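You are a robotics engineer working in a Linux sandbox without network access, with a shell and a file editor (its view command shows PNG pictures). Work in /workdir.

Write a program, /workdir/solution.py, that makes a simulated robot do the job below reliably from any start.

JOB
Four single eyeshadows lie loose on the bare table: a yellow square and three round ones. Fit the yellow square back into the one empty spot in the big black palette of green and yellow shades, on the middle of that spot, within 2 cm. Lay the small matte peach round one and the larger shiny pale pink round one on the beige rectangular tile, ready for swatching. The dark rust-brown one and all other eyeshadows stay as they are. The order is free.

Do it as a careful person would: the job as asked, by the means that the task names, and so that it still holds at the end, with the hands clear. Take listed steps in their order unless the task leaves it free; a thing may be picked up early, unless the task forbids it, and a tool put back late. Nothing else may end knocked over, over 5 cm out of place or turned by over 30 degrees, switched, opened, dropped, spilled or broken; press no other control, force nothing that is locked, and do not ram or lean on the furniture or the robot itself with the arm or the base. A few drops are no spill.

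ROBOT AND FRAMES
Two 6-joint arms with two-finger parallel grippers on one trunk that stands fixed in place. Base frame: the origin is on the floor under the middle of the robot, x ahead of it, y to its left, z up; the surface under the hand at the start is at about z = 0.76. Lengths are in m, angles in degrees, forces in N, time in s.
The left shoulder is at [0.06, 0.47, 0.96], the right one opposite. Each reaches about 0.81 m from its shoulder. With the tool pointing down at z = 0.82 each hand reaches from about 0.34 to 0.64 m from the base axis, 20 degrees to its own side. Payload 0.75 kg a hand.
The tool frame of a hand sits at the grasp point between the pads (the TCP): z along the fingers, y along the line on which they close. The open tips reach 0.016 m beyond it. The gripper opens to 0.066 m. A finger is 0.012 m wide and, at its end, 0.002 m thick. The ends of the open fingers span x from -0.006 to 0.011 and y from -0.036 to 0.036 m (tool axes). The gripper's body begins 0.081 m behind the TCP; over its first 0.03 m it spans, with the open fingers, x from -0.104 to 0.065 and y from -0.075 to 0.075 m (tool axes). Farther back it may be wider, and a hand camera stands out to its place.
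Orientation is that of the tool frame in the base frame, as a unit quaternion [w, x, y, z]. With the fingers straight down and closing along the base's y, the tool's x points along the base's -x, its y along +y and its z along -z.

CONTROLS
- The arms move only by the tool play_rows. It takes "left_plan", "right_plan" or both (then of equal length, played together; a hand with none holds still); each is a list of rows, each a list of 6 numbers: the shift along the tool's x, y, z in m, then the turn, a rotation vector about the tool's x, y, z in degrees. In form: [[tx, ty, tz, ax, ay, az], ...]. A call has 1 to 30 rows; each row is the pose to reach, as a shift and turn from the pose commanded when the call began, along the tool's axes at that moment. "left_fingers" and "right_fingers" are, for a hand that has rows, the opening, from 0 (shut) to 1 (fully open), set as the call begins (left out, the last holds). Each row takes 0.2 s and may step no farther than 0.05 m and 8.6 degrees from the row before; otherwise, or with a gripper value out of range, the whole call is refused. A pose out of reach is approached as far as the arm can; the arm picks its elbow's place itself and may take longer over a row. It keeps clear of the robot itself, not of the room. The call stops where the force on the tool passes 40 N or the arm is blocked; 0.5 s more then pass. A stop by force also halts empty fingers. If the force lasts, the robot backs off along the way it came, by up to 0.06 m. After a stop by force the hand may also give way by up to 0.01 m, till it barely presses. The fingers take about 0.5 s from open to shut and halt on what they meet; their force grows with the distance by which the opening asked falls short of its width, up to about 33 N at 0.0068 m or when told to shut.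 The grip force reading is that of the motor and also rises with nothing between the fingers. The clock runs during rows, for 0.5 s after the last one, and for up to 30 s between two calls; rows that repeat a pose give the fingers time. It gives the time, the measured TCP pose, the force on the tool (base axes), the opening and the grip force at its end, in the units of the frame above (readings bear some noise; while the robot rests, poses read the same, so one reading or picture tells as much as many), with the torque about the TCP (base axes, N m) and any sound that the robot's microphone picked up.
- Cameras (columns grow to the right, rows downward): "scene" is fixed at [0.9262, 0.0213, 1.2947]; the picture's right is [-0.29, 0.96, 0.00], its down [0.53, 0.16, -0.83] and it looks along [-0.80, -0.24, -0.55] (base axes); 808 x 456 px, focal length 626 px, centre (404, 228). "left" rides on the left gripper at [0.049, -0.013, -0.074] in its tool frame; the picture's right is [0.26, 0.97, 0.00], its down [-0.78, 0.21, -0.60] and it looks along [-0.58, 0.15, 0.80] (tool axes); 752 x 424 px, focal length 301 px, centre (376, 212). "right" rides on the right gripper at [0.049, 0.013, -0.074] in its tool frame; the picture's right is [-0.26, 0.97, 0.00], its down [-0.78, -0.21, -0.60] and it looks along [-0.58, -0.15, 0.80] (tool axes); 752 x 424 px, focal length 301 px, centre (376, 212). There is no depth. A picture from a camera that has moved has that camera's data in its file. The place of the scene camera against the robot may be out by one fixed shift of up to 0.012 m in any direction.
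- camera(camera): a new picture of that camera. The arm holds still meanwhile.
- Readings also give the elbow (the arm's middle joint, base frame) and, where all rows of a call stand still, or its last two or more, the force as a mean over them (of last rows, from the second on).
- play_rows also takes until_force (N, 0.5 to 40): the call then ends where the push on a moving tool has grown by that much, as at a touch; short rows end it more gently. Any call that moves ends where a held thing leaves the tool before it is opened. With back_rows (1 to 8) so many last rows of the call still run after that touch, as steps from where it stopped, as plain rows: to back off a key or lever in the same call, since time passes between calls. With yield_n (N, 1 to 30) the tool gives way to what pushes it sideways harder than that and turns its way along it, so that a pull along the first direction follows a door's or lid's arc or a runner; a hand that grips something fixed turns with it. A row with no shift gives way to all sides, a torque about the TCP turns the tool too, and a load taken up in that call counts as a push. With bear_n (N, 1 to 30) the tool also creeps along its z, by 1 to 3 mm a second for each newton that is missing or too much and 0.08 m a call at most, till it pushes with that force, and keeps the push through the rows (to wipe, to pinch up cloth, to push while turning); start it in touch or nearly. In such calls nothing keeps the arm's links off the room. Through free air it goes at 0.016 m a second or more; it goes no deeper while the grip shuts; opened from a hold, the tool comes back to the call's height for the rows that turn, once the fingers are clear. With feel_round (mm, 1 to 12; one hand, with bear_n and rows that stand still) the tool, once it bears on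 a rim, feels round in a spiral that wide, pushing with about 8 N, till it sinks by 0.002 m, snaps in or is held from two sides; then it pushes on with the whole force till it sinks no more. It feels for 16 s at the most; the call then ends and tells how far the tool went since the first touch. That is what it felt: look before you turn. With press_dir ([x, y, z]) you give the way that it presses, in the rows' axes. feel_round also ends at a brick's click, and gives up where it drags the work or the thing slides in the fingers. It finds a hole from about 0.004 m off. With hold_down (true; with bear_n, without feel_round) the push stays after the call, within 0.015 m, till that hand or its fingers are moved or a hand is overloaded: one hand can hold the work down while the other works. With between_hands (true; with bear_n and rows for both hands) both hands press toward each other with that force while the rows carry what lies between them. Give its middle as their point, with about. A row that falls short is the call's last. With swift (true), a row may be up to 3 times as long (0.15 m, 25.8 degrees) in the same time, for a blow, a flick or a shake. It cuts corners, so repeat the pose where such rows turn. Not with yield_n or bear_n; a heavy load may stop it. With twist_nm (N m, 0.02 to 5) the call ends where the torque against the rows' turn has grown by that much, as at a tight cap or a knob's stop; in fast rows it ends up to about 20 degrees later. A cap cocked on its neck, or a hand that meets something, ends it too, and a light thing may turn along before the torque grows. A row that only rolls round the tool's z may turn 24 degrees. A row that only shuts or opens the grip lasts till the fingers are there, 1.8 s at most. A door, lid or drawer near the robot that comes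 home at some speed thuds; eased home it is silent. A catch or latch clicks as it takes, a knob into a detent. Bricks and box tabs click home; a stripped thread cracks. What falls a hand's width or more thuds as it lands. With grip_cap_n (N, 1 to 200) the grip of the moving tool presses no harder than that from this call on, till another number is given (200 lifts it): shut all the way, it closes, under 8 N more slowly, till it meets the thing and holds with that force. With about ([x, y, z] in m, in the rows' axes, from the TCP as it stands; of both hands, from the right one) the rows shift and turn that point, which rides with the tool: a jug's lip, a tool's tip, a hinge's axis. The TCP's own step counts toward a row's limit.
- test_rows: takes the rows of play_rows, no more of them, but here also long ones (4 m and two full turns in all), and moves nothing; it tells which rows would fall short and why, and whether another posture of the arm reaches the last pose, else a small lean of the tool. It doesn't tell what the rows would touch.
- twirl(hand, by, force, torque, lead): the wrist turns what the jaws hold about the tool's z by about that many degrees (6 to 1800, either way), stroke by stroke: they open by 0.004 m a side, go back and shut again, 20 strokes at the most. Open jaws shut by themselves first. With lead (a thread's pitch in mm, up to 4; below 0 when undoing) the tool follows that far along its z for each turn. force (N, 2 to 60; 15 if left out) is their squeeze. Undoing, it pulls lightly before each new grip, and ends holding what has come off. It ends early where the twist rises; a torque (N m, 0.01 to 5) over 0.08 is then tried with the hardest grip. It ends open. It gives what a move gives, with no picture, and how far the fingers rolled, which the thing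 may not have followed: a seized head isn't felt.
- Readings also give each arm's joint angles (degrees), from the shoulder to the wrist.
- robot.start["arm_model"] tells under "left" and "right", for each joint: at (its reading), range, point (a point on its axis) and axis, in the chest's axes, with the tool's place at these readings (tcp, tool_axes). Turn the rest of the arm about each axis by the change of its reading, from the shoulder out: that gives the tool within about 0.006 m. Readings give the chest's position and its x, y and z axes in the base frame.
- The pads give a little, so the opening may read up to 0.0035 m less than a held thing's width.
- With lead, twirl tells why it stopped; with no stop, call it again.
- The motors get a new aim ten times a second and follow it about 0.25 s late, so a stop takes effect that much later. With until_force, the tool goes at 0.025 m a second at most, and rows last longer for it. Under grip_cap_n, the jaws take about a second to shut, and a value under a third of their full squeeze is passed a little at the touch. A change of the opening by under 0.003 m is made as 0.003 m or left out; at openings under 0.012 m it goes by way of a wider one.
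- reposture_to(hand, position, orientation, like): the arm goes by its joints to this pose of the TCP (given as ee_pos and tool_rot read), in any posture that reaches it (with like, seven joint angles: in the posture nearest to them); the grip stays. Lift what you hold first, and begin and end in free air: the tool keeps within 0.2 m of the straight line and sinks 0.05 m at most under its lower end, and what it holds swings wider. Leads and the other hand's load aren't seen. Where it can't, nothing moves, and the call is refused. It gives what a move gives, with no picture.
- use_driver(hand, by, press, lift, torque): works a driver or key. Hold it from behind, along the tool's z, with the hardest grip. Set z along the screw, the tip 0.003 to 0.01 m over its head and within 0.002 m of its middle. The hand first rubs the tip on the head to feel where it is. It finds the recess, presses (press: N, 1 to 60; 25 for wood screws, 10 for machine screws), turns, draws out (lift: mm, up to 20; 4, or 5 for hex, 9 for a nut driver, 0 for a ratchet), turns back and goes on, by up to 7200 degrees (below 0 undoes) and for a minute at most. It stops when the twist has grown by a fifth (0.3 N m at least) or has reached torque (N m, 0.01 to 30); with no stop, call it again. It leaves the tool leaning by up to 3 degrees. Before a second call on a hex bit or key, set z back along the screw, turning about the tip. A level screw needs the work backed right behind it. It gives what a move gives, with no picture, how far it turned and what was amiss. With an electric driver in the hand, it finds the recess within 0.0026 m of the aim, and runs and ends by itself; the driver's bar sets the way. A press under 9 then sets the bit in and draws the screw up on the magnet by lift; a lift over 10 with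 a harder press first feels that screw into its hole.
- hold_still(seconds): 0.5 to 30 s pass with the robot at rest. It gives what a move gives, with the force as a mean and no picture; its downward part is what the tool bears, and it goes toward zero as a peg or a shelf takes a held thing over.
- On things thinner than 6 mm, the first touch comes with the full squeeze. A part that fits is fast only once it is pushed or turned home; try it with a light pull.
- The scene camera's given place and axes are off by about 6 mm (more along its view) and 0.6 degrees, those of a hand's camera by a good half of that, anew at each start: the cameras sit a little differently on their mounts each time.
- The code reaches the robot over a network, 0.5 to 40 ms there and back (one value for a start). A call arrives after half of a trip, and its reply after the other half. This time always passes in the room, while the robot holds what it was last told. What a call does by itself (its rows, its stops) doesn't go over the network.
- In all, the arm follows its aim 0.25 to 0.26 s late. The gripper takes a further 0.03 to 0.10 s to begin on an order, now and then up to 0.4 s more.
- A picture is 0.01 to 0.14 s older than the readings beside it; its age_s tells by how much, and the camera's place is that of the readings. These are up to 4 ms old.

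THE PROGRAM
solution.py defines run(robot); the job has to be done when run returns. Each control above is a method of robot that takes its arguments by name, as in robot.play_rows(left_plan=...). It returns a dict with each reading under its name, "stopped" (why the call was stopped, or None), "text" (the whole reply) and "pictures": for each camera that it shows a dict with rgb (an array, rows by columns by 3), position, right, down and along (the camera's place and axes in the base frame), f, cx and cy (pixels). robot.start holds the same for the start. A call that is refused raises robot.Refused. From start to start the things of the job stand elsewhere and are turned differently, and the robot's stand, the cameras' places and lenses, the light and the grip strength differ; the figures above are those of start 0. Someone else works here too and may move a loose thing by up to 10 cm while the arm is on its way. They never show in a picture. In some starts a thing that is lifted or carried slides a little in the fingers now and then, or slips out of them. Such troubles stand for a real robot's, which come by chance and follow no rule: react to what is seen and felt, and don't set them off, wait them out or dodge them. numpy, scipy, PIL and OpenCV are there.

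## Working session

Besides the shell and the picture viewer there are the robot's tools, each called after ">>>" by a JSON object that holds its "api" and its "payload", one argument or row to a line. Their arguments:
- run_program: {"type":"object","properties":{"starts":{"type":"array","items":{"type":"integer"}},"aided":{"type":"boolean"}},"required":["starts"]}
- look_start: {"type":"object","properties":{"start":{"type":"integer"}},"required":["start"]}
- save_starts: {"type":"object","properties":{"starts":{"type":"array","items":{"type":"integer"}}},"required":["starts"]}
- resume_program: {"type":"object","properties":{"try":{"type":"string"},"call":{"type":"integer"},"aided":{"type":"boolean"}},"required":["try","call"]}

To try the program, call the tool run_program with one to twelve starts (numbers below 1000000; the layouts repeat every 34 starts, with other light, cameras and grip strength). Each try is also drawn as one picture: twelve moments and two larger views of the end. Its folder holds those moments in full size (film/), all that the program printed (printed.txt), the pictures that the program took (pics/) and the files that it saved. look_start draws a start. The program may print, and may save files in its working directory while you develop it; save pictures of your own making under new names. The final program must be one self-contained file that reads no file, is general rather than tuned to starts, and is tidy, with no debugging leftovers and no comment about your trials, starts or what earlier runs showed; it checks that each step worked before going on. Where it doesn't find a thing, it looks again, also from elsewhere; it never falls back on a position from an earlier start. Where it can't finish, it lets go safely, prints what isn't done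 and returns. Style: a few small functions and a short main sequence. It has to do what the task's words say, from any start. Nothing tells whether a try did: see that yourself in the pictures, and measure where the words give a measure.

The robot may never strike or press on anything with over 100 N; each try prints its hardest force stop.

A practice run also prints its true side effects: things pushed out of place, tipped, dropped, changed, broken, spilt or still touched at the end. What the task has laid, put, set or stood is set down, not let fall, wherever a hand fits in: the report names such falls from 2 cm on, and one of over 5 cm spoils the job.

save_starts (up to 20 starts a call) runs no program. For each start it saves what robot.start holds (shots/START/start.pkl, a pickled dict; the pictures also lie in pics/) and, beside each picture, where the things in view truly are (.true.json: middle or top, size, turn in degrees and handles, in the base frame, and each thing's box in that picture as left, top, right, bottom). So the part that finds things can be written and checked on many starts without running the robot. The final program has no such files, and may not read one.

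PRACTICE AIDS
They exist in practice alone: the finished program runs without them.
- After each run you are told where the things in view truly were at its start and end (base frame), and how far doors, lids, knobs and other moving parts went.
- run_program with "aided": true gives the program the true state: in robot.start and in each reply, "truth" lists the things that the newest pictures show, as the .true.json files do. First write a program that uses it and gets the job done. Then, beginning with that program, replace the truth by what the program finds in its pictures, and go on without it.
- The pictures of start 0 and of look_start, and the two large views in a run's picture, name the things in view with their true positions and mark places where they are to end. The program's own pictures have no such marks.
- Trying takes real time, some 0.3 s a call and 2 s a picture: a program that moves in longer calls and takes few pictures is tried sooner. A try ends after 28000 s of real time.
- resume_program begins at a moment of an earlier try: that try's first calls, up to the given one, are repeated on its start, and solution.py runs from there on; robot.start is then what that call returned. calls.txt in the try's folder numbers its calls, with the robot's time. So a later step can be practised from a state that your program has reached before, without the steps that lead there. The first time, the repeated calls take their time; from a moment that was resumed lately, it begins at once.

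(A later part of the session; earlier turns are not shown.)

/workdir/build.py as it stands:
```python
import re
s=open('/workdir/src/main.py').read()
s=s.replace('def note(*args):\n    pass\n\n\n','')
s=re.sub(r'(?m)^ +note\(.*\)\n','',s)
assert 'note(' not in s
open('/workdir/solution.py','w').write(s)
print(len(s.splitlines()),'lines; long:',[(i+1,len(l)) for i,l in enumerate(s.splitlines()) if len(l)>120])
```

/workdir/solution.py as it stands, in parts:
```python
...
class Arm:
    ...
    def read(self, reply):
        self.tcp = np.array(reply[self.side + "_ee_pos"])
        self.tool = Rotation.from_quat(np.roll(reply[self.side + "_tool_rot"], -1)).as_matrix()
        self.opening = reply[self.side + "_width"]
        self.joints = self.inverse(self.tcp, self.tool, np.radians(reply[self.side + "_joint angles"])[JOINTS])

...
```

>>> {"api": "run_program", "payload": {
  "starts": [128,129,130,131,132,133,124,126]
}}

```text
start 128: the program ran to its end; ended at 139 s after 99 calls; force stops 0; side effects: none; picture: runs/023_start128/film.png
truly, at the start (base frame, m): square light lemon matte eyeshadow middle [0.401, -0.382, 0.762], turned 12.0 degrees; gap among the yellow eyeshadows top [0.531, -0.3, 0.764], turned -90.0 degrees; round peach matte eyeshadow middle [0.448, -0.054, 0.762], turned 38.0 degrees; swatch tile middle [0.282, -0.128, 0.763], turned -79.0 degrees; round salmon metallic eyeshadow middle [0.363, -0.212, 0.762], turned 176.0 degrees; round olive shimmer eyeshadow middle [0.504, -0.403, 0.766], turned -90.0 degrees; round olive satin eyeshadow middle [0.507, -0.376, 0.766], turned -90.0 degrees; round dusty rust matte eyeshadow middle [0.31, -0.21, 0.762], turned -90.0 degrees; square fern green matte eyeshadow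 middle [0.503, -0.35, 0.766], turned -90.0 degrees; round apricot satin eyeshadow middle [0.523, 0.034, 0.785], turned -90.0 degrees; round scarlet matte eyeshadow middle [0.521, -0.023, 0.779], turned -90.0 degrees; round apricot matte eyeshadow middle [0.527, 0.005, 0.782], turned -90.0 degrees; round khaki glitter eyeshadow middle [0.531, -0.404, 0.766], turned -90.0 degrees; square brick satin eyeshadow middle [0.521, -0.05, 0.776], turned -91.0 degrees; square dusty raspberry satin eyeshadow middle [0.524, 0.07, 0.788], turned -90.0 degrees; release button of the pan lifter middle [0.515, -0.65, 0.88], slid to -0.0 (shut 0.0, open 0.01)
truly, at the end (base frame, m): square light lemon matte eyeshadow middle [0.53, -0.295, 0.766], turned -1.0 degrees; gap among the yellow eyeshadows top [0.531, -0.3, 0.764], turned -90.0 degrees; round peach matte eyeshadow middle [0.264, -0.134, 0.769], turned 51.0 degrees; swatch tile middle [0.284, -0.129, 0.763], turned -79.0 degrees; round salmon metallic eyeshadow middle [0.302, -0.125, 0.769], turned -169.0 degrees; release button of the pan lifter middle [0.515, -0.65, 0.88], slid to -0.0 (shut 0.0, open 0.01); recipe board middle [0.32, 0.53, 0.761], turned -90.0 degrees; magnetic pan lifter middle [0.515, -0.65, 0.822], turned -90.0 degrees; lifter stand middle [0.515, -0.65, 0.782], turned -90.0 degrees; kitchen scale tare button middle [0.504, 0.48, 0.779], slid to -0.0 (shut 0.0, open 0.002); face cloth middle [0.327, -0.827, 0.763], its own corners [[0.224, -0.72, 0.763], [0.219, -0.924, 0.763], [0.424, -0.93, 0.763], [0.43, -0.727, 0.764]], 100% lying open; nine-pan palette middle [0.535, -0.555, 0.765], turned -180.0 degrees; shader brush middle [0.525, -0.802, 0.784], turned 0.0 degrees; kitchen scale middle [0.59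, 0.535, 0.769], turned -90.0 degrees; brush rest middle [0.525, -0.815, 0.773], turned -90.0 degrees; blending brush middle [0.525, -0.827, 0.784], turned 0.0 degrees
truly, parts that move: release button of the pan lifter slides from 0 (shut) to 10 (open) mm: -0 at the start, -0 to -0 on the way, -0 at the end; kitchen scale tare button slides from 0 (shut) to 2 (open) mm: -0 at the start, -0 to -0 on the way, -0 at the end
Done.

start 129: the program ran to its end; ended at 159 s after 109 calls; force stops 0; side effects: none; picture: runs/023_start129/film.png
truly, at the start (base frame, m): square light lemon matte eyeshadow middle [0.269, -0.304, 0.762], turned 36.0 degrees; gap among the yellow eyeshadows top [0.531, -0.3, 0.764], turned -90.0 degrees; round peach matte eyeshadow middle [0.321, 0.011, 0.762], turned 5.0 degrees; swatch tile middle [0.31, -0.092, 0.763], turned -38.0 degrees; round salmon metallic eyeshadow middle [0.313, -0.177, 0.762], turned -72.0 degrees; round apricot satin eyeshadow middle [0.523, 0.034, 0.785], turned -90.0 degrees; round scarlet matte eyeshadow middle [0.521, -0.024, 0.779], turned -90.0 degrees; round apricot matte eyeshadow middle [0.527, 0.005, 0.782], turned -90.0 degrees; square brick satin eyeshadow middle [0.521, -0.05, 0.776], turned -91.0 degrees; square dusty raspberry satin eyeshadow middle [0.524, 0.07, 0.788], turned -90.0 degrees; square rosewood shimmer eyeshadow middle [0.549, -0.025, 0.779], turned -91.0 degrees; square apricot matte eyeshadow middle [0.557, 0.001, 0.782], turned -91.0 degrees; round brick satin eyeshadow middle [0.547, -0.052, 0.776], turned -90.0 degrees; round deep watermelon pink matte eyeshadow middle [0.557, 0.035, 0.785], turned -90.0 degrees; round burgundy metallic eyeshadow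 middle [0.551, 0.07, 0.788], turned -90.0 degrees; round dusty rust matte eyeshadow middle [0.31, -0.21, 0.762], turned -90.0 degrees
truly, at the end (base frame, m): square light lemon matte eyeshadow middle [0.53, -0.295, 0.766], turned 1.0 degrees; gap among the yellow eyeshadows top [0.531, -0.3, 0.764], turned -90.0 degrees; round peach matte eyeshadow middle [0.299, -0.108, 0.769], turned 7.0 degrees; swatch tile middle [0.311, -0.093, 0.763], turned -37.0 degrees; round salmon metallic eyeshadow middle [0.323, -0.076, 0.769], turned -63.0 degrees; release button of the pan lifter middle [0.515, -0.65, 0.88], slid to -0.0 (shut 0.0, open 0.01); recipe board middle [0.32, 0.53, 0.761], turned -90.0 degrees; magnetic pan lifter middle [0.515, -0.65, 0.822], turned -90.0 degrees; rubber stamp middle [0.415, 0.48, 0.799], turned -90.0 degrees; lifter stand middle [0.515, -0.65, 0.782], turned -90.0 degrees; face cloth middle [0.327, -0.827, 0.763], its own corners [[0.224, -0.72, 0.763], [0.219, -0.924, 0.763], [0.424, -0.93, 0.763], [0.429, -0.727, 0.764]], 100% lying open; kitchen scale tare button middle [0.504, 0.48, 0.779], slid to -0.0 (shut 0.0, open 0.002); nine-pan palette middle [0.535, -0.555, 0.765], turned 180.0 degrees; shader brush middle [0.525, -0.802, 0.784], turned 0.0 degrees; kitchen scale middle [0.59, 0.535, 0.769], turned -90.0 degrees; brush rest middle [0.525, -0.815, 0.773], turned -90.0 degrees
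truly, parts that move: kitchen scale tare button slides from 0 (shut) to 2 (open) mm: -0 at the start, -0 to -0 on the way, -0 at the end; nine-pan palette spine turns from 0 (shut) to 90 (open) degrees: -0 at the start, -0 to -0 on the way, -0 at the end; release button of the pan lifter slides from 0 (shut) to 10 (open) mm: -0 at the start, -0 to -0 on the way, -0 at the end
Setback: the pan is not where it was
Done.

start 130: the program ran to its end; ended at 146 s after 98 calls; force stops 0; side effects: none; picture: runs/023_start130/film.png
truly, at the start (base frame, m): square light lemon matte eyeshadow middle [0.375, -0.37, 0.762], turned -156.0 degrees; gap among the yellow eyeshadows top [0.531, -0.3, 0.764], turned -90.0 degrees; round peach matte eyeshadow middle [0.403, -0.07, 0.762], turned 23.0 degrees; swatch tile middle [0.335, -0.021, 0.763], turned 14.0 degrees; round salmon metallic eyeshadow middle [0.449, -0.248, 0.762], turned -171.0 degrees; round apricot satin eyeshadow middle [0.523, 0.034, 0.785], turned -90.0 degrees; round scarlet matte eyeshadow middle [0.521, -0.024, 0.779], turned -90.0 degrees; round apricot matte eyeshadow middle [0.527, 0.005, 0.782], turned -90.0 degrees; square brick satin eyeshadow middle [0.521, -0.05, 0.776], turned -91.0 degrees; square dusty raspberry satin eyeshadow middle [0.524, 0.07, 0.788], turned -90.0 degrees; square rosewood shimmer eyeshadow middle [0.549, -0.025, 0.779], turned -91.0 degrees; square apricot matte eyeshadow middle [0.557, 0.001, 0.782], turned -91.0 degrees; release button of the pan lifter middle [0.515, -0.65, 0.88], slid to -0.0 (shut 0.0, open 0.01); round brick satin eyeshadow middle [0.547, -0.052, 0.776], turned -90.0 degrees; round olive shimmer eyeshadow middle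 [0.504, -0.403, 0.766], turned -90.0 degrees; round deep watermelon pink matte eyeshadow middle [0.557, 0.035, 0.785], turned -90.0 degrees
truly, at the end (base frame, m): square light lemon matte eyeshadow middle [0.529, -0.294, 0.766], turned -176.0 degrees; gap among the yellow eyeshadows top [0.531, -0.3, 0.764], turned -90.0 degrees; round peach matte eyeshadow middle [0.339, -0.041, 0.769], turned 47.0 degrees; swatch tile middle [0.335, -0.021, 0.763], turned 14.0 degrees; round salmon metallic eyeshadow middle [0.331, -0.002, 0.769], turned -141.0 degrees; release button of the pan lifter middle [0.515, -0.65, 0.88], slid to -0.0 (shut 0.0, open 0.01); magnetic pan lifter middle [0.515, -0.65, 0.822], turned -90.0 degrees; rubber stamp middle [0.415, 0.48, 0.799], turned -90.0 degrees; lifter stand middle [0.515, -0.65, 0.782], turned -90.0 degrees; kitchen scale tare button middle [0.504, 0.48, 0.779], slid to -0.0 (shut 0.0, open 0.002); face cloth middle [0.327, -0.827, 0.763], its own corners [[0.224, -0.72, 0.763], [0.219, -0.924, 0.763], [0.424, -0.93, 0.763], [0.429, -0.727, 0.764]], 100% lying open; nine-pan palette middle [0.535, -0.555, 0.765], turned 180.0 degrees; shader brush middle [0.525, -0.802, 0.784], turned 0.0 degrees; kitchen scale middle [0.59, 0.535, 0.769], turned -90.0 degrees; round olive shimmer eyeshadow middle [0.504, -0.403, 0.766], turned -90.0 degrees; brush rest middle [0.525, -0.815, 0.773], turned -90.0 degrees
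truly, parts that move: release button of the pan lifter slides from 0 (shut) to 10 (open) mm: -0 at the start, -0 to -0 on the way, -0 at the end; kitchen scale tare button slides from 0 (shut) to 2 (open) mm: -0 at the start, -0 to -0 on the way, -0 at the end; nine-pan palette spine turns from 0 (shut) to 90 (open) degrees: -0 at the start, -0 to -0 on the way, -0 at the end
Done.

start 131: the program ran to its end; ended at 139 s after 96 calls; force stops 0; side effects: none; picture: runs/023_start131/film.png
truly, at the start (base frame, m): square light lemon matte eyeshadow middle [0.358, -0.386, 0.762], turned -45.0 degrees; gap among the yellow eyeshadows top [0.531, -0.3, 0.764], turned -90.0 degrees; round peach matte eyeshadow middle [0.31, 0.034, 0.762], turned 115.0 degrees; swatch tile middle [0.41, -0.135, 0.763], turned -11.0 degrees; round salmon metallic eyeshadow middle [0.421, -0.285, 0.762], turned 75.0 degrees; round dusty rust matte eyeshadow middle [0.31, -0.21, 0.762], turned -90.0 degrees; square fern green matte eyeshadow middle [0.503, -0.35, 0.766], turned -90.0 degrees; round mustard satin eyeshadow middle [0.503, -0.298, 0.766], turned -90.0 degrees; round olive satin eyeshadow middle [0.507, -0.376, 0.766], turned -90.0 degrees; round chartreuse shimmer eyeshadow middle [0.503, -0.272, 0.766], turned -90.0 degrees; round jade satin eyeshadow middle [0.513, -0.323, 0.766], turned -90.0 degrees; round olive shimmer eyeshadow middle [0.504, -0.403, 0.766], turned -90.0 degrees; round apricot satin eyeshadow middle [0.523, 0.034, 0.785], turned -90.0 degrees; round dusty ice mint satin eyeshadow middle [0.508, -0.245, 0.766], turned -90.0 degrees; round scarlet matte eyeshadow middle [0.521, -0.023, 0.779], turned -90.0 degrees;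 square dusty raspberry satin eyeshadow middle [0.524, 0.07, 0.788], turned -90.0 degrees
truly, at the end (base frame, m): square light lemon matte eyeshadow middle [0.531, -0.295, 0.766], turned -89.0 degrees; gap among the yellow eyeshadows top [0.531, -0.3, 0.764], turned -90.0 degrees; round peach matte eyeshadow middle [0.405, -0.155, 0.769], turned 94.0 degrees; swatch tile middle [0.411, -0.136, 0.763], turned -11.0 degrees; round salmon metallic eyeshadow middle [0.415, -0.115, 0.769], turned 92.0 degrees; release button of the pan lifter middle [0.515, -0.65, 0.88], slid to -0.0 (shut 0.0, open 0.01); recipe board middle [0.32, 0.53, 0.761], turned -90.0 degrees; rubber stamp middle [0.415, 0.48, 0.799], turned -90.0 degrees; magnetic pan lifter middle [0.515, -0.65, 0.822], turned -90.0 degrees; lifter stand middle [0.515, -0.65, 0.782], turned -90.0 degrees; kitchen scale tare button middle [0.504, 0.48, 0.779], slid to -0.0 (shut 0.0, open 0.002); face cloth middle [0.327, -0.827, 0.763], its own corners [[0.224, -0.72, 0.763], [0.219, -0.924, 0.763], [0.424, -0.93, 0.763], [0.43, -0.727, 0.764]], 100% lying open; nine-pan palette middle [0.535, -0.555, 0.765], turned -180.0 degrees; shader brush middle [0.525, -0.802, 0.784], turned 0.0 degrees; kitchen scale middle [0.59, 0.535, 0.769], turned -90.0 degrees; brush rest middle [0.525, -0.815, 0.773], turned -90.0 degrees
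truly, parts that move: kitchen scale tare button slides from 0 (shut) to 2 (open) mm: -0 at the start, -0 to -0 on the way, -0 at the end; nine-pan palette spine turns from 0 (shut) to 90 (open) degrees: -0 at the start, -0 to -0 on the way, -0 at the end; release button of the pan lifter slides from 0 (shut) to 10 (open) mm: -0 at the start, -0 to -0 on the way, -0 at the end
Done.

start 132: the program ran to its end; ended at 135 s after 98 calls; force stops 0; side effects: none; picture: runs/023_start132/film.png
truly, at the start (base frame, m): square light lemon matte eyeshadow middle [0.325, -0.271, 0.762], turned 120.0 degrees; gap among the yellow eyeshadows top [0.531, -0.3, 0.764], turned -90.0 degrees; round peach matte eyeshadow middle [0.307, -0.02, 0.762], turned -73.0 degrees; swatch tile middle [0.385, -0.187, 0.763], turned 27.0 degrees; round salmon metallic eyeshadow middle [0.391, -0.383, 0.762], turned 90.0 degrees; round dusty rust matte eyeshadow middle [0.31, -0.21, 0.762], turned -90.0 degrees; round scarlet matte eyeshadow middle [0.521, -0.023, 0.779], turned -90.0 degrees; square brick satin eyeshadow middle [0.521, -0.05, 0.776], turned -91.0 degrees; round apricot satin eyeshadow middle [0.523, 0.034, 0.785], turned -90.0 degrees; round apricot matte eyeshadow middle [0.527, 0.005, 0.782], turned -90.0 degrees; square dusty raspberry satin eyeshadow middle [0.524, 0.07, 0.788], turned -90.0 degrees; square rosewood shimmer eyeshadow middle [0.549, -0.025, 0.779], turned -91.0 degrees; round brick satin eyeshadow middle [0.547, -0.052, 0.776], turned -90.0 degrees; square apricot matte eyeshadow middle [0.557, 0.001, 0.782], turned -91.0 degrees; round deep watermelon pink matte eyeshadow middle [0.557, 0.036, 0.785], turned -90.0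 degrees; round burgundy metallic eyeshadow middle [0.551, 0.07, 0.788], turned -90.0 degrees
truly, at the end (base frame, m): square light lemon matte eyeshadow middle [0.53, -0.295, 0.766], turned 90.0 degrees; gap among the yellow eyeshadows top [0.531, -0.3, 0.764], turned -90.0 degrees; round peach matte eyeshadow middle [0.394, -0.202, 0.769], turned -99.0 degrees; swatch tile middle [0.384, -0.186, 0.763], turned 27.0 degrees; round salmon metallic eyeshadow middle [0.373, -0.167, 0.769], turned 119.0 degrees; release button of the pan lifter middle [0.515, -0.65, 0.88], slid to -0.0 (shut 0.0, open 0.01); magnetic pan lifter middle [0.515, -0.65, 0.822], turned -90.0 degrees; rubber stamp middle [0.415, 0.48, 0.799], turned -90.0 degrees; lifter stand middle [0.515, -0.65, 0.782], turned -90.0 degrees; face cloth middle [0.327, -0.827, 0.763], its own corners [[0.224, -0.72, 0.763], [0.219, -0.924, 0.763], [0.424, -0.93, 0.763], [0.43, -0.727, 0.764]], 100% lying open; nine-pan palette middle [0.535, -0.555, 0.765], turned -180.0 degrees; shader brush middle [0.525, -0.802, 0.784], turned 0.0 degrees; kitchen scale middle [0.59, 0.535, 0.769], turned -90.0 degrees; brush rest middle [0.525, -0.815, 0.773], turned -90.0 degrees; round olive shimmer eyeshadow middle [0.504, -0.403, 0.766], turned -90.0 degrees; nine-pan palette spine middle [0.595, -0.555, 0.761], turned to -0.0 degrees (shut 0.0, open 90.0)
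truly, parts that move: release button of the pan lifter slides from 0 (shut) to 10 (open) mm: -0 at the start, -0 to -0 on the way, -0 at the end; nine-pan palette spine turns from 0 (shut) to 90 (open) degrees: -0 at the start, -0 to -0 on the way, -0 at the end
Done.

start 133: the program ran to its end; ended at 241 s after 174 calls; force stops 0; side effects: none; picture: runs/023_start133/film.png
truly, at the start (base frame, m): square light lemon matte eyeshadow middle [0.32, -0.29, 0.762], turned 3.0 degrees; gap among the yellow eyeshadows top [0.531, -0.3, 0.764], turned -90.0 degrees; round peach matte eyeshadow middle [0.453, 0.053, 0.762], turned -78.0 degrees; swatch tile middle [0.365, -0.133, 0.763], turned -63.0 degrees; round salmon metallic eyeshadow middle [0.372, -0.386, 0.762], turned -82.0 degrees; round dusty rust matte eyeshadow middle [0.31, -0.21, 0.762], turned -90.0 degrees; square fern green matte eyeshadow middle [0.503, -0.35, 0.766], turned -90.0 degrees; round scarlet matte eyeshadow middle [0.521, -0.023, 0.779], turned -90.0 degrees; round olive satin eyeshadow middle [0.507, -0.376, 0.766], turned -90.0 degrees; round olive shimmer eyeshadow middle [0.504, -0.403, 0.766], turned -90.0 degrees; round apricot satin eyeshadow middle [0.523, 0.034, 0.785], turned -90.0 degrees; square brick satin eyeshadow middle [0.521, -0.05, 0.776], turned -91.0 degrees; round apricot matte eyeshadow middle [0.527, 0.005, 0.782], turned -90.0 degrees; round mustard satin eyeshadow middle [0.503, -0.298, 0.766], turned -90.0 degrees; round jade satin eyeshadow middle [0.513, -0.323, 0.766], turned -90.0 degrees; square dusty raspberry satin eyeshadow middle [0.524, 0.07, 0.788], turned -90.0 degrees
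truly, at the end (base frame, m): square light lemon matte eyeshadow middle [0.531, -0.295, 0.766], turned -2.0 degrees; gap among the yellow eyeshadows top [0.531, -0.3, 0.764], turned -90.0 degrees; round peach matte eyeshadow middle [0.341, -0.132, 0.769], turned -115.0 degrees; swatch tile middle [0.367, -0.134, 0.763], turned -63.0 degrees; round salmon metallic eyeshadow middle [0.38, -0.125, 0.769], turned -46.0 degrees; release button of the pan lifter middle [0.515, -0.65, 0.88], slid to -0.0 (shut 0.0, open 0.01); recipe board middle [0.32, 0.53, 0.761], turned -90.0 degrees; magnetic pan lifter middle [0.515, -0.65, 0.822], turned -90.0 degrees; rubber stamp middle [0.415, 0.48, 0.799], turned -90.0 degrees; lifter stand middle [0.515, -0.65, 0.782], turned -90.0 degrees; face cloth middle [0.327, -0.827, 0.763], its own corners [[0.224, -0.72, 0.763], [0.219, -0.924, 0.763], [0.424, -0.93, 0.763], [0.43, -0.727, 0.764]], 100% lying open; nine-pan palette middle [0.535, -0.555, 0.765], turned -180.0 degrees; shader brush middle [0.525, -0.802, 0.784], turned 0.0 degrees; brush rest middle [0.525, -0.815, 0.773], turned -90.0 degrees; nine-pan palette spine middle [0.595, -0.555, 0.761], turned to -0.0 degrees (shut 0.0, open 90.0); round olive shimmer eyeshadow middle [0.504, -0.403, 0.766], turned -90.0 degrees
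truly, parts that move: nine-pan palette spine turns from 0 (shut) to 90 (open) degrees: -0 at the start, -0 to -0 on the way, -0 at the end; release button of the pan lifter slides from 0 (shut) to 10 (open) mm: -0 at the start, -0 to -0 on the way, -0 at the end
Setback: stopped in row 6 (right hand): the held thing left the tool; the commanded pose is now the measured one
Setback: stopped in row 9 (right hand): the held thing left the tool; the commanded pose is now the measured one
Done.

start 124: the program ran to its end; ended at 186 s after 133 calls; force stops 0; side effects: none; picture: runs/023_start124/film.png
truly, at the start (base frame, m): square light lemon matte eyeshadow middle [0.403, -0.238, 0.762], turned 71.0 degrees; gap among the yellow eyeshadows top [0.581, -0.3, 0.764], turned -90.0 degrees; round peach matte eyeshadow middle [0.469, 0.071, 0.762], turned -28.0 degrees; swatch tile middle [0.348, -0.141, 0.763], turned 111.0 degrees; round salmon metallic eyeshadow middle [0.391, -0.278, 0.762], turned 117.0 degrees; round olive shimmer eyeshadow middle [0.554, -0.403, 0.766], turned -90.0 degrees; round olive satin eyeshadow middle [0.557, -0.377, 0.766], turned -90.0 degrees; square fern green matte eyeshadow middle [0.553, -0.35, 0.766], turned -90.0 degrees; round jade satin eyeshadow middle [0.563, -0.323, 0.766], turned -90.0 degrees; round mustard satin eyeshadow middle [0.553, -0.299, 0.766], turned -90.0 degrees; round khaki glitter eyeshadow middle [0.581, -0.404, 0.766], turned -90.0 degrees; round leaf green satin eyeshadow middle [0.58, -0.35, 0.766], turned -90.0 degrees; round dusty rust matte eyeshadow middle [0.36, -0.21, 0.762], turned -90.0 degrees; square moss matte eyeshadow middle [0.587, -0.376, 0.766], turned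 -81.0 degrees; round chartreuse shimmer eyeshadow middle [0.553, -0.272, 0.766], turned -90.0 degrees; round jade satin eyeshadow middle [0.59, -0.323, 0.766], turned -90.0 degrees
truly, at the end (base frame, m): square light lemon matte eyeshadow middle [0.58, -0.294, 0.766], turned 1.0 degrees; gap among the yellow eyeshadows top [0.581, -0.3, 0.764], turned -90.0 degrees; round peach matte eyeshadow middle [0.328, -0.135, 0.769], turned -68.0 degrees; swatch tile middle [0.349, -0.142, 0.763], turned 111.0 degrees; round salmon metallic eyeshadow middle [0.367, -0.135, 0.769], turned 123.0 degrees; recipe board middle [0.37, 0.53, 0.761], turned -90.0 degrees; release button of the pan lifter middle [0.565, -0.65, 0.88], slid to -0.0 (shut 0.0, open 0.01); rubber stamp middle [0.465, 0.48, 0.799], turned -90.0 degrees; magnetic pan lifter middle [0.565, -0.65, 0.822], turned -90.0 degrees; face cloth middle [0.377, -0.827, 0.763], its own corners [[0.274, -0.72, 0.763], [0.269, -0.924, 0.763], [0.474, -0.93, 0.763], [0.479, -0.727, 0.764]], 100% lying open; lifter stand middle [0.565, -0.65, 0.782], turned -90.0 degrees; nine-pan palette middle [0.585, -0.555, 0.765], turned 180.0 degrees; shader brush middle [0.575, -0.802, 0.784], turned 0.0 degrees; round olive shimmer eyeshadow middle [0.554, -0.403, 0.766], turned -90.0 degrees; brush rest middle [0.575, -0.815, 0.773], turned -90.0 degrees; blending brush middle [0.575, -0.828, 0.784], turned 0.0 degrees
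truly, parts that move: release button of the pan lifter slides from 0 (shut) to 10 (open) mm: -0 at the start, -0 to -0 on the way, -0 at the end; nine-pan palette spine turns from 0 (shut) to 90 (open) degrees: -0 at the start, -0 to -0 on the way, -0 at the end
Done.

start 126: the program ran to its end; ended at 162 s after 115 calls; force stops 0; side effects: none; picture: runs/023_start126/film.png
truly, at the start (base frame, m): square light lemon matte eyeshadow middle [0.416, -0.405, 0.762], turned 74.0 degrees; gap among the yellow eyeshadows top [0.531, -0.3, 0.764], turned -90.0 degrees; round peach matte eyeshadow middle [0.325, 0.056, 0.762], turned 97.0 degrees; swatch tile middle [0.418, -0.124, 0.763], turned -176.0 degrees; round salmon metallic eyeshadow middle [0.381, -0.252, 0.762], turned 47.0 degrees; round dusty rust matte eyeshadow middle [0.31, -0.21, 0.762], turned -90.0 degrees; round scarlet matte eyeshadow middle [0.521, -0.024, 0.779], turned -90.0 degrees; square brick satin eyeshadow middle [0.521, -0.05, 0.776], turned -91.0 degrees; round apricot matte eyeshadow middle [0.527, 0.005, 0.782], turned -90.0 degrees; round apricot satin eyeshadow middle [0.523, 0.034, 0.785], turned -90.0 degrees; square dusty raspberry satin eyeshadow middle [0.524, 0.07, 0.788], turned -90.0 degrees; square rosewood shimmer eyeshadow middle [0.549, -0.025, 0.779], turned -91.0 degrees; round brick satin eyeshadow middle [0.547, -0.052, 0.776], turned -90.0 degrees; square apricot matte eyeshadow middle [0.557, 0.001, 0.782], turned -91.0 degrees; round deep watermelon pink matte eyeshadow middle [0.557, 0.035, 0.785], turned -90.0 degrees; round burgundy metallic eyeshadow middle [0.551, 0.07, 0.788], turned -90.0 degrees
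truly, at the end (base frame, m): square light lemon matte eyeshadow middle [0.529, -0.294, 0.766], turned 89.0 degrees; gap among the yellow eyeshadows top [0.531, -0.3, 0.764], turned -90.0 degrees; round peach matte eyeshadow middle [0.42, -0.145, 0.769], turned 79.0 degrees; swatch tile middle [0.418, -0.124, 0.763], turned -176.0 degrees; round salmon metallic eyeshadow middle [0.417, -0.103, 0.769], turned 57.0 degrees; release button of the pan lifter middle [0.515, -0.65, 0.88], slid to -0.0 (shut 0.0, open 0.01); rubber stamp middle [0.415, 0.48, 0.799], turned -90.0 degrees; magnetic pan lifter middle [0.515, -0.65, 0.822], turned -90.0 degrees; lifter stand middle [0.515, -0.65, 0.782], turned -90.0 degrees; face cloth middle [0.327, -0.827, 0.763], its own corners [[0.224, -0.72, 0.763], [0.219, -0.924, 0.763], [0.424, -0.93, 0.763], [0.429, -0.727, 0.764]], 100% lying open; nine-pan palette middle [0.535, -0.555, 0.765], turned 180.0 degrees; shader brush middle [0.525, -0.802, 0.784], turned 0.0 degrees; kitchen scale middle [0.59, 0.535, 0.769], turned -90.0 degrees; brush rest middle [0.525, -0.815, 0.773], turned -90.0 degrees; round olive shimmer eyeshadow middle [0.504, -0.403, 0.766], turned -90.0 degrees; nine-pan palette spine middle [0.595, -0.555, 0.761], turned to -0.0 degrees (shut 0.0, open 90.0)
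truly, parts that move: nine-pan palette spine turns from 0 (shut) to 90 (open) degrees: -0 at the start, -0 to -0 on the way, -0 at the end; release button of the pan lifter slides from 0 (shut) to 10 (open) mm: -0 at the start, -0 to -0 on the way, -0 at the end
Setback: the pan is not where it was
Done.
```

```bash
cd /workdir && python build.py && wc -l solution.py && grep -n "note(\|debug\|truth\|open(" solution.py | head; python -c "import ast;ast.parse(open('solution.py').read())"; ls; ls tries 2>/dev/null | tail -5
```

```text
1056 lines; long: []
1056 solution.py
build.py
pics
runs
shots
solution.py
solution_clean_v4.py
src
start0
tmp
```

```bash
cd /workdir && sed -n 1,420p solution.py
```

```text
"""Fits the loose yellow eyeshadow into its palette and lays the two pale round ones on the tile.

The scene camera tells what lies where. Each hand then closes in by its own camera: the outline
of a pan shows how the hand is really tilted and how high it is, and the outline of the fingers
shows where the camera sits. Lengths are in m and angles in radians.
"""
from contextlib import suppress
from copy import copy
from dataclasses import dataclass
from itertools import product

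import cv2
import numpy as np
from scipy.ndimage import gaussian_filter1d, map_coordinates
from scipy.optimize import least_squares, minimize
from scipy.spatial.transform import Rotation

TABLE = 0.76
RADIUS, PAN_HEIGHT = 0.013, 0.0035          # half the width of a pan, and its height
PAN_TOP = TABLE + PAN_HEIGHT
TILE_SIZE, TILE_TOP = np.array([0.10, 0.07]), TABLE + 0.007
PALETTE_TOP = TABLE + 0.0075                # of the pans in the palette
WORK_AREA = np.array([[0.18, -0.60], [0.80, 0.36]])
CARRY = TABLE + 0.026                       # low, so that a pan that slips comes to no harm

TIP = np.array([0, 0, 0.016])               # the fingertips in the tool frame
FINGER_PARTS = [                            # blade and root of a finger, from its tip
    np.array([[5, 0, 0], [-5, 0, 0], [5, 2, 0], [12, 19, -41], [-30, 7, -70]]) / 1000,
    np.array([[10, 18, -40], [10, 200, -40], [-100, 200, -60], [-30, 7, -70]]) / 1000]
HELD_PAN = np.array([[x, y, z] for x in (-0.018, 0.018) for y in (-0.014, 0.014) for z in (0, -0.004)])
FULL_OPENING, GRIP_OPENING = 0.066, 0.042
GRIP_FORCE = 15
ARM_SPAN, HAND_LENGTH = 0.582, 0.216        # shoulder to wrist with a bent elbow; wrist to tips
JOINTS = [0, 1, 3, 4, 5, 6]
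FRICTION = np.radians([0.18, 1.1, 0.45, 0.15, 0.4, 0.3])    # how far a joint trails its command
SAG = np.radians([0, -0.9, 0.45, 0, -0.45, 0])
ARM_DOUBT, PAN_DOUBT = (0.04, 0.04, 0.005), (0.12, 0.12, 0.003)     # in tilt about x and y, and in height


class Setback(Exception):
    """A step did not work out, and the table has to be looked at afresh."""


@dataclass(eq=False)
class Thing:
    kind: str                               # "square", "round" or "tile"
    xy: np.ndarray
    yaw: float = 0.0
    paleness: float = 1.0                   # blue over red
    z: float = PAN_TOP

    def distance(self, places):
        if self.kind == "tile":
            return box_distance(places, self.xy, self.yaw, TILE_SIZE / 2)
        return length(places - self.xy) - 1.2 * RADIUS


# ---------------------------------------------------------------- geometry

def length(vector):
    return np.linalg.norm(vector, axis=-1)


def direction(angle):
    return np.stack([np.cos(angle), np.sin(angle)], -1)


def bearing(vector):
    return np.arctan2(vector[1], vector[0])


def wrap(angle, period):
    return (angle + period / 2) % period - period / 2


def turn(vector):
    return Rotation.from_rotvec(vector).as_matrix()


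def turn_between(start, end):
    return Rotation.from_matrix(end @ start.T).as_rotvec()


def hand_axes(heading, lean=0.0):
    """Tool axes with the fingers down, leaning along the heading and closing across it."""
    return turn([0, 0, heading]) @ turn([0, np.pi - lean, 0])


def box_distance(points, centre, yaw, half):
    """Signed distance of points from a rectangle."""
    over = np.abs((points - centre) @ turn([0, 0, yaw])[:2, :2]) - half
    return length(np.maximum(over, 0)) + np.minimum(over.max(-1), 0)


# ---------------------------------------------------------------- pictures

class View:
    """A picture, the pose of its camera and the pixels that the fingers leave free."""

    def __init__(self, picture):
        self.rgb = np.asarray(picture["rgb"], np.float32)
        self.position = np.array(picture["position"], float)
        axes = np.array([picture[name] for name in ("right", "down", "along")]).T
        self.axes = Rotation.from_matrix(axes).as_matrix()
        self.focal = picture["f"]
        self.middle = np.array([picture["cx"], picture["cy"]]) - 0.5
        self.free = np.ones(self.rgb.shape[:2], np.uint8)
        self.pivot = self.position.copy()

    def project(self, points):
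        local = (points - self.position) @ self.axes
        return self.middle + self.focal * local[..., :2] / np.maximum(local[..., 2:], 1e-4)

    def pixels(self, xy, z):
        return self.project(np.concatenate([xy, np.full_like(xy[..., :1], z)], -1))

    def corrected(self, correction):
        """The camera's pose after a tilt about x and y round the pivot, and a rise."""
        tilt = turn([correction[0], correction[1], 0])
        return self.pivot + tilt @ (self.position - self.pivot) + [0, 0, correction[2]], tilt @ self.axes

    def correct(self, correction):
        self.position, self.axes = self.corrected(correction)
        self.pivot = self.pivot + [0, 0, correction[2]]

    def ground(self, pixels, z, correction=(0, 0, 0)):
        position, axes = self.corrected(correction)
        rays = np.c_[(pixels - self.middle) / self.focal, np.ones(len(pixels))] @ axes.T
        return position[:2] + rays[:, :2] * (z - position[2]) / rays[:, 2:]

    def hide(self, points, margin):
        hull = cv2.convexHull(self.project(points).clip(-5000, 5000).astype(np.int32))
        cv2.fillPoly(self.free, [hull], 0)
        cv2.polylines(self.free, [hull], True, 0, 2 * margin)

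    def plan(self, area, z, step):
        """The area seen from straight above: its colours, where it is seen, and each pixel's place."""
        xy = np.stack(np.meshgrid(*[np.arange(low, high, step) for low, high in area.T], indexing="ij"), -1)
        pixels = self.pixels(xy, z).astype(np.float32)
        seen = cv2.remap(self.free, pixels, None, cv2.INTER_NEAREST) > 0
        return cv2.remap(self.rgb, pixels, None, cv2.INTER_LINEAR), seen, xy


def sample(image, pixels, order=1):
    return map_coordinates(image, [pixels[..., 1], pixels[..., 0]], order=order)


def around(centre, half):
    return np.array([centre - half, centre + half])


def disc(size):
    return cv2.getStructuringElement(cv2.MORPH_ELLIPSE, (size, size))


def warmth(rgb):
    """High on the pans and the tile, low on the dark table and in its bluish glare."""
    return rgb[..., 0] - 0.4 * rgb[..., 2]


def identify(contour, rgb, seen, xy):
    """The pan or tile that a bright patch in a plan of 1 mm a pixel is, or None."""
    area = cv2.contourArea(contour)
    if not 330 < area < 9500 or area < 0.9 * cv2.contourArea(cv2.convexHull(contour)):
        return None
    points = contour[:, 0, ::-1].astype(np.float32)
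    centre, sides, degrees = cv2.minAreaRect(points)
    inside = cv2.drawContours(np.zeros(seen.shape, np.uint8), [contour], 0, 1, -1)
    border = (cv2.dilate(inside, np.ones((9, 9))) > cv2.dilate(inside, np.ones((5, 5))))
    colour = np.median(rgb[inside > 0], axis=0)
    whole = seen[border].mean() > 0.9 and inside.sum() == inside[1:-1, 1:-1].sum()
    if not whole or warmth(colour) < np.percentile(warmth(rgb[border]), 70) + 25:
        return None
    place = xy[0, 0] + 0.001 * np.array(centre)
    if np.all(np.abs(0.001 * np.sort(sides)[::-1] / TILE_SIZE - 1) < 0.22) and area > 0.8 * np.prod(sides):
        return Thing("tile", place, np.radians(degrees + 90 * (sides[1] > sides[0])))
    if min(sides) < 20 or max(sides) > 33:
        return None
    spokes = (points - centre) @ [1, 1j]
    corners = np.mean((np.abs(spokes) / np.abs(spokes).mean() - 1) * (spokes / np.abs(spokes)) ** 4)
    square = abs(corners) > 0.03 and colour[1] > 0.75 * colour[0]
    return Thing("square" if square else "round", place, np.angle(-corners) / 4, colour[2] / colour[0])


def spot(view, area):
    """The pans and tiles that stand out from the table at several levels of brightness."""
    rgb, seen, xy = view.plan(area, PAN_TOP, 0.001)
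    warm = cv2.GaussianBlur(warmth(rgb), (0, 0), 0.7)
    groups = []
    for level, size in product(range(30, 200, 8), (7, 35)):
        mask = cv2.morphologyEx(((warm > level) & seen).astype(np.uint8), cv2.MORPH_OPEN, disc(size))
        for contour in cv2.findContours(mask, cv2.RETR_EXTERNAL, cv2.CHAIN_APPROX_NONE)[0]:
            thing = identify(contour, rgb, seen, xy)
            if thing and (thing.kind == "tile") == (size > 7):
                group = next((g for g in groups if length(g[0].xy - thing.xy) < 0.008
                              and (g[0].kind == "tile") == (thing.kind == "tile")), None)
                groups.append([thing]) if group is None else group.append(thing)
    return [group[len(group) // 2] for group in groups if len(group) > 1]


def outline(shape, square, offsets):
    """Points across the rim of a pan (x, y, yaw): 72 places round it, by the outward offsets."""
    index = np.arange(72)
    angles = shape[2] + (index // 18 * np.pi / 2 if square else index * np.pi / 36)
    along = (index % 18 / 8.5 - 1) * 0.8 * RADIUS * square
    feet = shape[:2] + direction(angles + np.pi / 2) * along[:, None]
    return feet[:, None] + direction(angles)[:, None] * (RADIUS + offsets)[:, None]


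def rim_pixels(view, shape, square, z, width):
    """Where the picture falls off most steeply across the rim of a pan, its visible wall allowed for."""
    points = outline(shape, square, np.linspace(-width, width, 41))
    points = points[sample(view.free, view.pixels(points, z), 0).all(1)]
    if not len(points):
        return np.zeros((0, 2))
    pixels, warm = view.pixels(points, z), view.rgb @ np.float32([0.6, 0.4, -0.4])
    spacing = length(pixels[:, 1] - pixels[:, 0])

    def fall(image, across):
        return -gaussian_filter1d(sample(image, across), 0.5 / np.median(spacing), order=1) / spacing[:, None]

    top, foot = fall(warm, pixels), fall(warm, view.pixels(points, z - PAN_HEIGHT))
    blue = fall(view.rgb[..., 2], pixels)
    top = np.where((top.max(1) > 0.35 * blue.max(1))[:, None], top, blue)
    wall = np.sum((view.position[:2] - points[:, 20]) * (points[:, 1] - points[:, 0]), -1) > 0
    steps = np.sqrt(top.clip(0)) + 0.65 * wall[:, None] * np.sqrt(foot.clip(0))
    rows, near = np.arange(len(top)), steps[:, 3:-3].argmax(1) + 3
    best = near - 2 + top[rows[:, None], near[:, None] + np.arange(-2, 3)].argmax(1)
    before, peak, after = (top[rows, best + k] for k in (-1, 0, 1))
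    part = np.clip(0.5 * (before - after) / np.minimum(before - 2 * peak + after, -1e-6), -1, 1)
    found = pixels[rows, best] + part[:, None] * (pixels[rows, best + 1] - pixels[rows, best])
    return found[(peak > 3.5) & (best > 1) & (best < 39)]


def following(edges, arc):
    """How well the edges of a plan follow this arc of an outline, for each place of its middle."""
    kernel, ways = np.zeros((81, 81), complex), ((arc[:, 2:] - arc[:, :1]) @ [1000, 1000j]) ** 2
    np.add.at(kernel, tuple(np.rint(arc / 0.0005 + 40).astype(int).T), ways.T / (3 * len(arc)))
    return sum(cv2.filter2D(part(edges).copy(), -1, part(kernel).copy()) for part in (np.real, np.imag))


def trace(view, area, z, square, least, arcs=1):
    """Poses (x, y, yaw) at which the picture's edges follow the outline of a pan, the best first.

    Cut into arcs, the outline is judged by the weaker half of them: it may be faint but must be whole.
    """
    rgb, seen, xy = view.plan(area, z, 0.0005)
    smooth = cv2.GaussianBlur(np.log(rgb + 20), (0, 0), 1.0)
    slopes = cv2.Sobel(smooth, -1, 0, 1) + 1j * cv2.Sobel(smooth, -1, 1, 0)
    edges = seen * (slopes ** 2).sum(-1) / ((np.abs(slopes) ** 2).sum(-1) + 0.02 / arcs)
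    yaws, scores = np.radians(np.arange(0, 90 if square else 1, 4)), []
    for yaw in yaws:
        rim = outline(np.array([0, 0, yaw]), square, np.linspace(-0.0005, 0.0005, 3))
        fits = np.sort([following(edges, arc) for arc in np.split(rim, arcs)], 0)
        scores.append(fits[:(arcs + 1) // 2].mean(0))
    score, yaw = np.max(scores, 0), yaws[np.argmax(scores, 0)]
    peaks = (score == cv2.dilate(score, np.ones((25, 25)))) & (score > least)
    return np.c_[xy[peaks], yaw[peaks]][np.argsort(-score[peaks])]


def fit_pans(view, shapes, square, z, doubt=ARM_DOUBT):
    """Fits pans (x, y, yaw) with level tops at height z, and corrects the view to agree with them.

    Gives the pans whose rims were found, and the correction (tilt about x and y, rise).
    """
    shapes, total = np.array(shapes, float).reshape(-1, 3), np.zeros(3)
    for width, tolerance in ((0.0035, 0.001), (0.002, 0.0005), (0.0012, 0.0004)):
        rims = [rim_pixels(view, shape, square, z, width) for shape in shapes]
        shapes, rims = shapes[[len(rim) > 24 for rim in rims]], [rim for rim in rims if len(rim) > 24]
        if not rims:
            break
        owner = np.repeat(np.arange(len(rims)), [len(rim) for rim in rims])
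        pixels, centres = np.concatenate(rims), view.pixels(shapes[:, :2], z)

        def placed(x):
            return np.c_[view.ground(centres, z, x[:3]), shapes[:, 2]] + x[3:].reshape(-1, 3) * [1, 1, square]

        def misfit(x):
            points, pans = view.ground(pixels, z, x[:3]), placed(x)
            gaps = (box_distance(points, pans[0, :2], pans[0, 2], RADIUS) if square
                    else length(points - pans[owner, :2]) - RADIUS)
            gaps = np.sign(gaps) * np.sqrt(np.log1p((gaps / 0.0002) ** 2))
            return np.r_[0.5 * gaps, (total + x[:3]) / doubt, x[3:]]

        x = least_squares(misfit, np.zeros(3 + shapes.size), method="lm", x_scale=0.001, max_nfev=600).x
        close = np.abs(misfit(x)[:len(owner)]) < 0.5 * np.sqrt(np.log1p((tolerance / 0.0002) ** 2))
        shapes = placed(x)[np.bincount(owner, close) > 24]
        view.correct(x[:3])
        total += x[:3]
    return shapes, total


def fit_near(view, top, square, least, doubt):
    """The pose of the pan whose top is about here, and the correction that makes it level at this height."""
    traced = trace(view, around(top[:2], 0.032), top[2], square, least)
    fitted, correction = fit_pans(view, traced[length(traced[:, :2] - top[:2]) < 0.012][:1], square, top[2], doubt)
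    if not len(fitted):
        raise Setback("the pan is not where it was")
    return fitted[0], correction


def locate(view, top, square):
    """The middle of a pan's top, its yaw and its tilt, however it lies or is held near this place."""
    probe = copy(view)
    probe.pivot = top
    pose, correction = fit_near(probe, top, square, 0.3, PAN_DOUBT)
    top = view.position + view.axes @ probe.axes.T @ (np.r_[pose[:2], top[2]] - probe.position)
    return top, pose[2], length(correction[:2])


def colour_at(view, xy, z):
    return np.median(view.plan(around(xy, 0.007), z, 0.001)[0], (0, 1))


def yellow_squares(view, centre, z):
    """The poses of the yellow square pans about this place, whatever they lie on."""
    for pose in trace(view, around(centre, 0.08), z, True, 0.78):
        red, green, blue = colour_at(view, pose[:2], z)
        if red > 0.9 * green > blue:
            yield pose


def bareness(rgb, seen, size):
    """Low where the palette's black floor shows, with or without glare, and high on any shade."""
    shade = np.where(seen, rgb[..., :2].max(-1) - 0.8 * rgb[..., 2], 100)
    return cv2.filter2D(shade, -1, disc(size) / disc(size).sum())


def find_palette(view):
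    """How far ahead the green and yellow pans begin, and the barest place among them."""
    rgb, seen, xy = view.plan(WORK_AREA, PALETTE_TOP, 0.002)
    red, green, blue = np.moveaxis(rgb, -1, 0)
    mask = seen & (green > np.maximum(blue, (red + blue) / 2 + 15)) & (green > 0.75 * red)
    mask = cv2.morphologyEx((mask & (green > 1.45 * np.minimum(red, blue))).astype(np.uint8), cv2.MORPH_OPEN, disc(5))
    if mask.sum() < 600:
        return None
    labels = cv2.connectedComponents(cv2.dilate(mask, disc(9)))[1]
    field = cv2.morphologyEx(mask * (labels == np.bincount(labels[mask > 0]).argmax()), cv2.MORPH_CLOSE, disc(31))
    inner = cv2.erode(field, disc(13)) > 0
    return (xy[field > 0][:, 0].min(), xy[inner][bareness(rgb, seen, 13)[inner].argmin()]) if inner.any() else None


def palette_pans(view, centre):
    """The round pans of the palette near this place, and the correction that they give the view."""
    pans, total = np.zeros((0, 3)), np.zeros(3)
    for _ in range(2):
        circles = trace(view, around(centre, 0.07), PALETTE_TOP, False, 0.6)
        pans, correction = fit_pans(view, circles, False, PALETTE_TOP)
        total += correction
    return pans, total


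def room(place, yaw, pans):
    """What a square pan at this place leaves free toward the nearest of the round pans."""
    return box_distance(pans[:, :2] - place[..., None, :], 0, yaw, RADIUS).min(-1) - RADIUS


def find_gap(view, pans):
    """The roomiest pose (x, y, yaw) for a square in the bare spot that the round pans ring, or None."""
    if len(pans) < 6:
        return None
    rgb, seen, xy = view.plan(np.array([pans[:, :2].min(0), pans[:, :2].max(0)]), PALETTE_TOP, 0.001)
    distances = length(xy[:, :, None] - pans[:, :2])
    free = seen & (distances.min(-1) > 2 * RADIUS - 0.003) & ((distances < 0.04).sum(-1) > 4)
    bare = bareness(rgb, seen, 19)
    if not free.any() or bare[free].min() > 0.6 * np.median(bare[distances.min(-1) < 0.003]):
        return None
    places = xy[free][bare[free].argmin()] + np.mgrid[-24:25, -24:25].reshape(2, -1).T * 0.00025
    yaw = max(np.radians(np.arange(-45, 45)), key=lambda angle: room(places, angle, pans).max())
    return np.r_[places[room(places, yaw, pans).argmax()], yaw]


def ringed(gap, pans):
    """Whether the pans that were found close all round the gap."""
    angles = np.sort([bearing(pan - gap) for pan in pans if length(pan[:2] - gap[:2]) < 0.04])
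    return np.diff(np.r_[angles, angles[0] + 2 * np.pi]).max() < 1.4


def match_tile(view, tile):
    """Brings the tile's pose up to date, from as much of it as the fingers leave in view."""
    rgb, seen, xy = view.plan(around(tile.xy, 0.11), TILE_TOP, 0.002)
    warm = cv2.morphologyEx(warmth(rgb) * (seen & (rgb[..., 0] >= rgb[..., 2])), cv2.MORPH_OPEN, disc(3))
    bright = warm > max(0.4 * cv2.erode(warm, disc(11)).max(), 30)
    evidence = np.where(bright, 1, -1).astype(np.float32) * seen
    grid, best = np.moveaxis(np.mgrid[-32:33, -32:33], 0, -1) * 0.002, (-np.inf, None)
    for swing in np.radians(np.arange(-14, 15, 2)):
        fit = cv2.filter2D(evidence, -1, np.float32(box_distance(grid, 0, tile.yaw + swing, TILE_SIZE / 2) < 0))
        fit -= 500 * length(xy - tile.xy) + 30 * abs(swing) + 1e4 * (length(xy - tile.xy) > 0.05)
        if fit.max() > best[0]:
            best = fit.max(), Thing("tile", xy.reshape(-1, 2)[fit.argmax()], tile.yaw + swing)
    outside = best[1].distance(xy)
    inner, outer = seen & (outside < -0.004), seen & (outside > 0.006) & (outside < 0.016)
    if inner.sum() < 200 or outer.sum() < 100 or bright[inner].mean() < 0.88 or bright[outer].mean() > 0.25:
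        raise Setback("the tile is not where it was")
    tile.xy, tile.yaw = best[1].xy, best[1].yaw


# ---------------------------------------------------------------- arms

def finger_edges(opening):
    """The straight edges of the fingers' outline in the tool frame: start, end and the way out."""
    edges = []
    for side in (-1, 1):
        near, far, back = (np.array([x, side * (opening / 2 + y), TIP[2]])
                           for x, y in ((0.0048, 0), (-0.0048, 0), (0.0048, 0.0018)))
        edges += [(near, far, [0, -side, 0]),
                  (far, far + [-0.0123, side * 0.0036, -0.035], [0, -side, 0]),
                  (back, back + [0.004, side * 0.0075, -0.018], [1, 0, 0])]
    return np.array(edges)


class Arm:
    """One arm. Its poses are those of the fingertips, corrected by what its camera has seen."""

    MOUNTS = np.mgrid[-25:26, -25:26, -25:26].reshape(3, -1).T * 0.0006     # where the camera may sit
    MOUNTS = MOUNTS[length(MOUNTS) < 0.015]

    def __init__(self, robot, side):
        self.robot, self.side = robot, side
        model, chest = robot.start["arm_model"][side], np.array(robot.start["chest position"])
```

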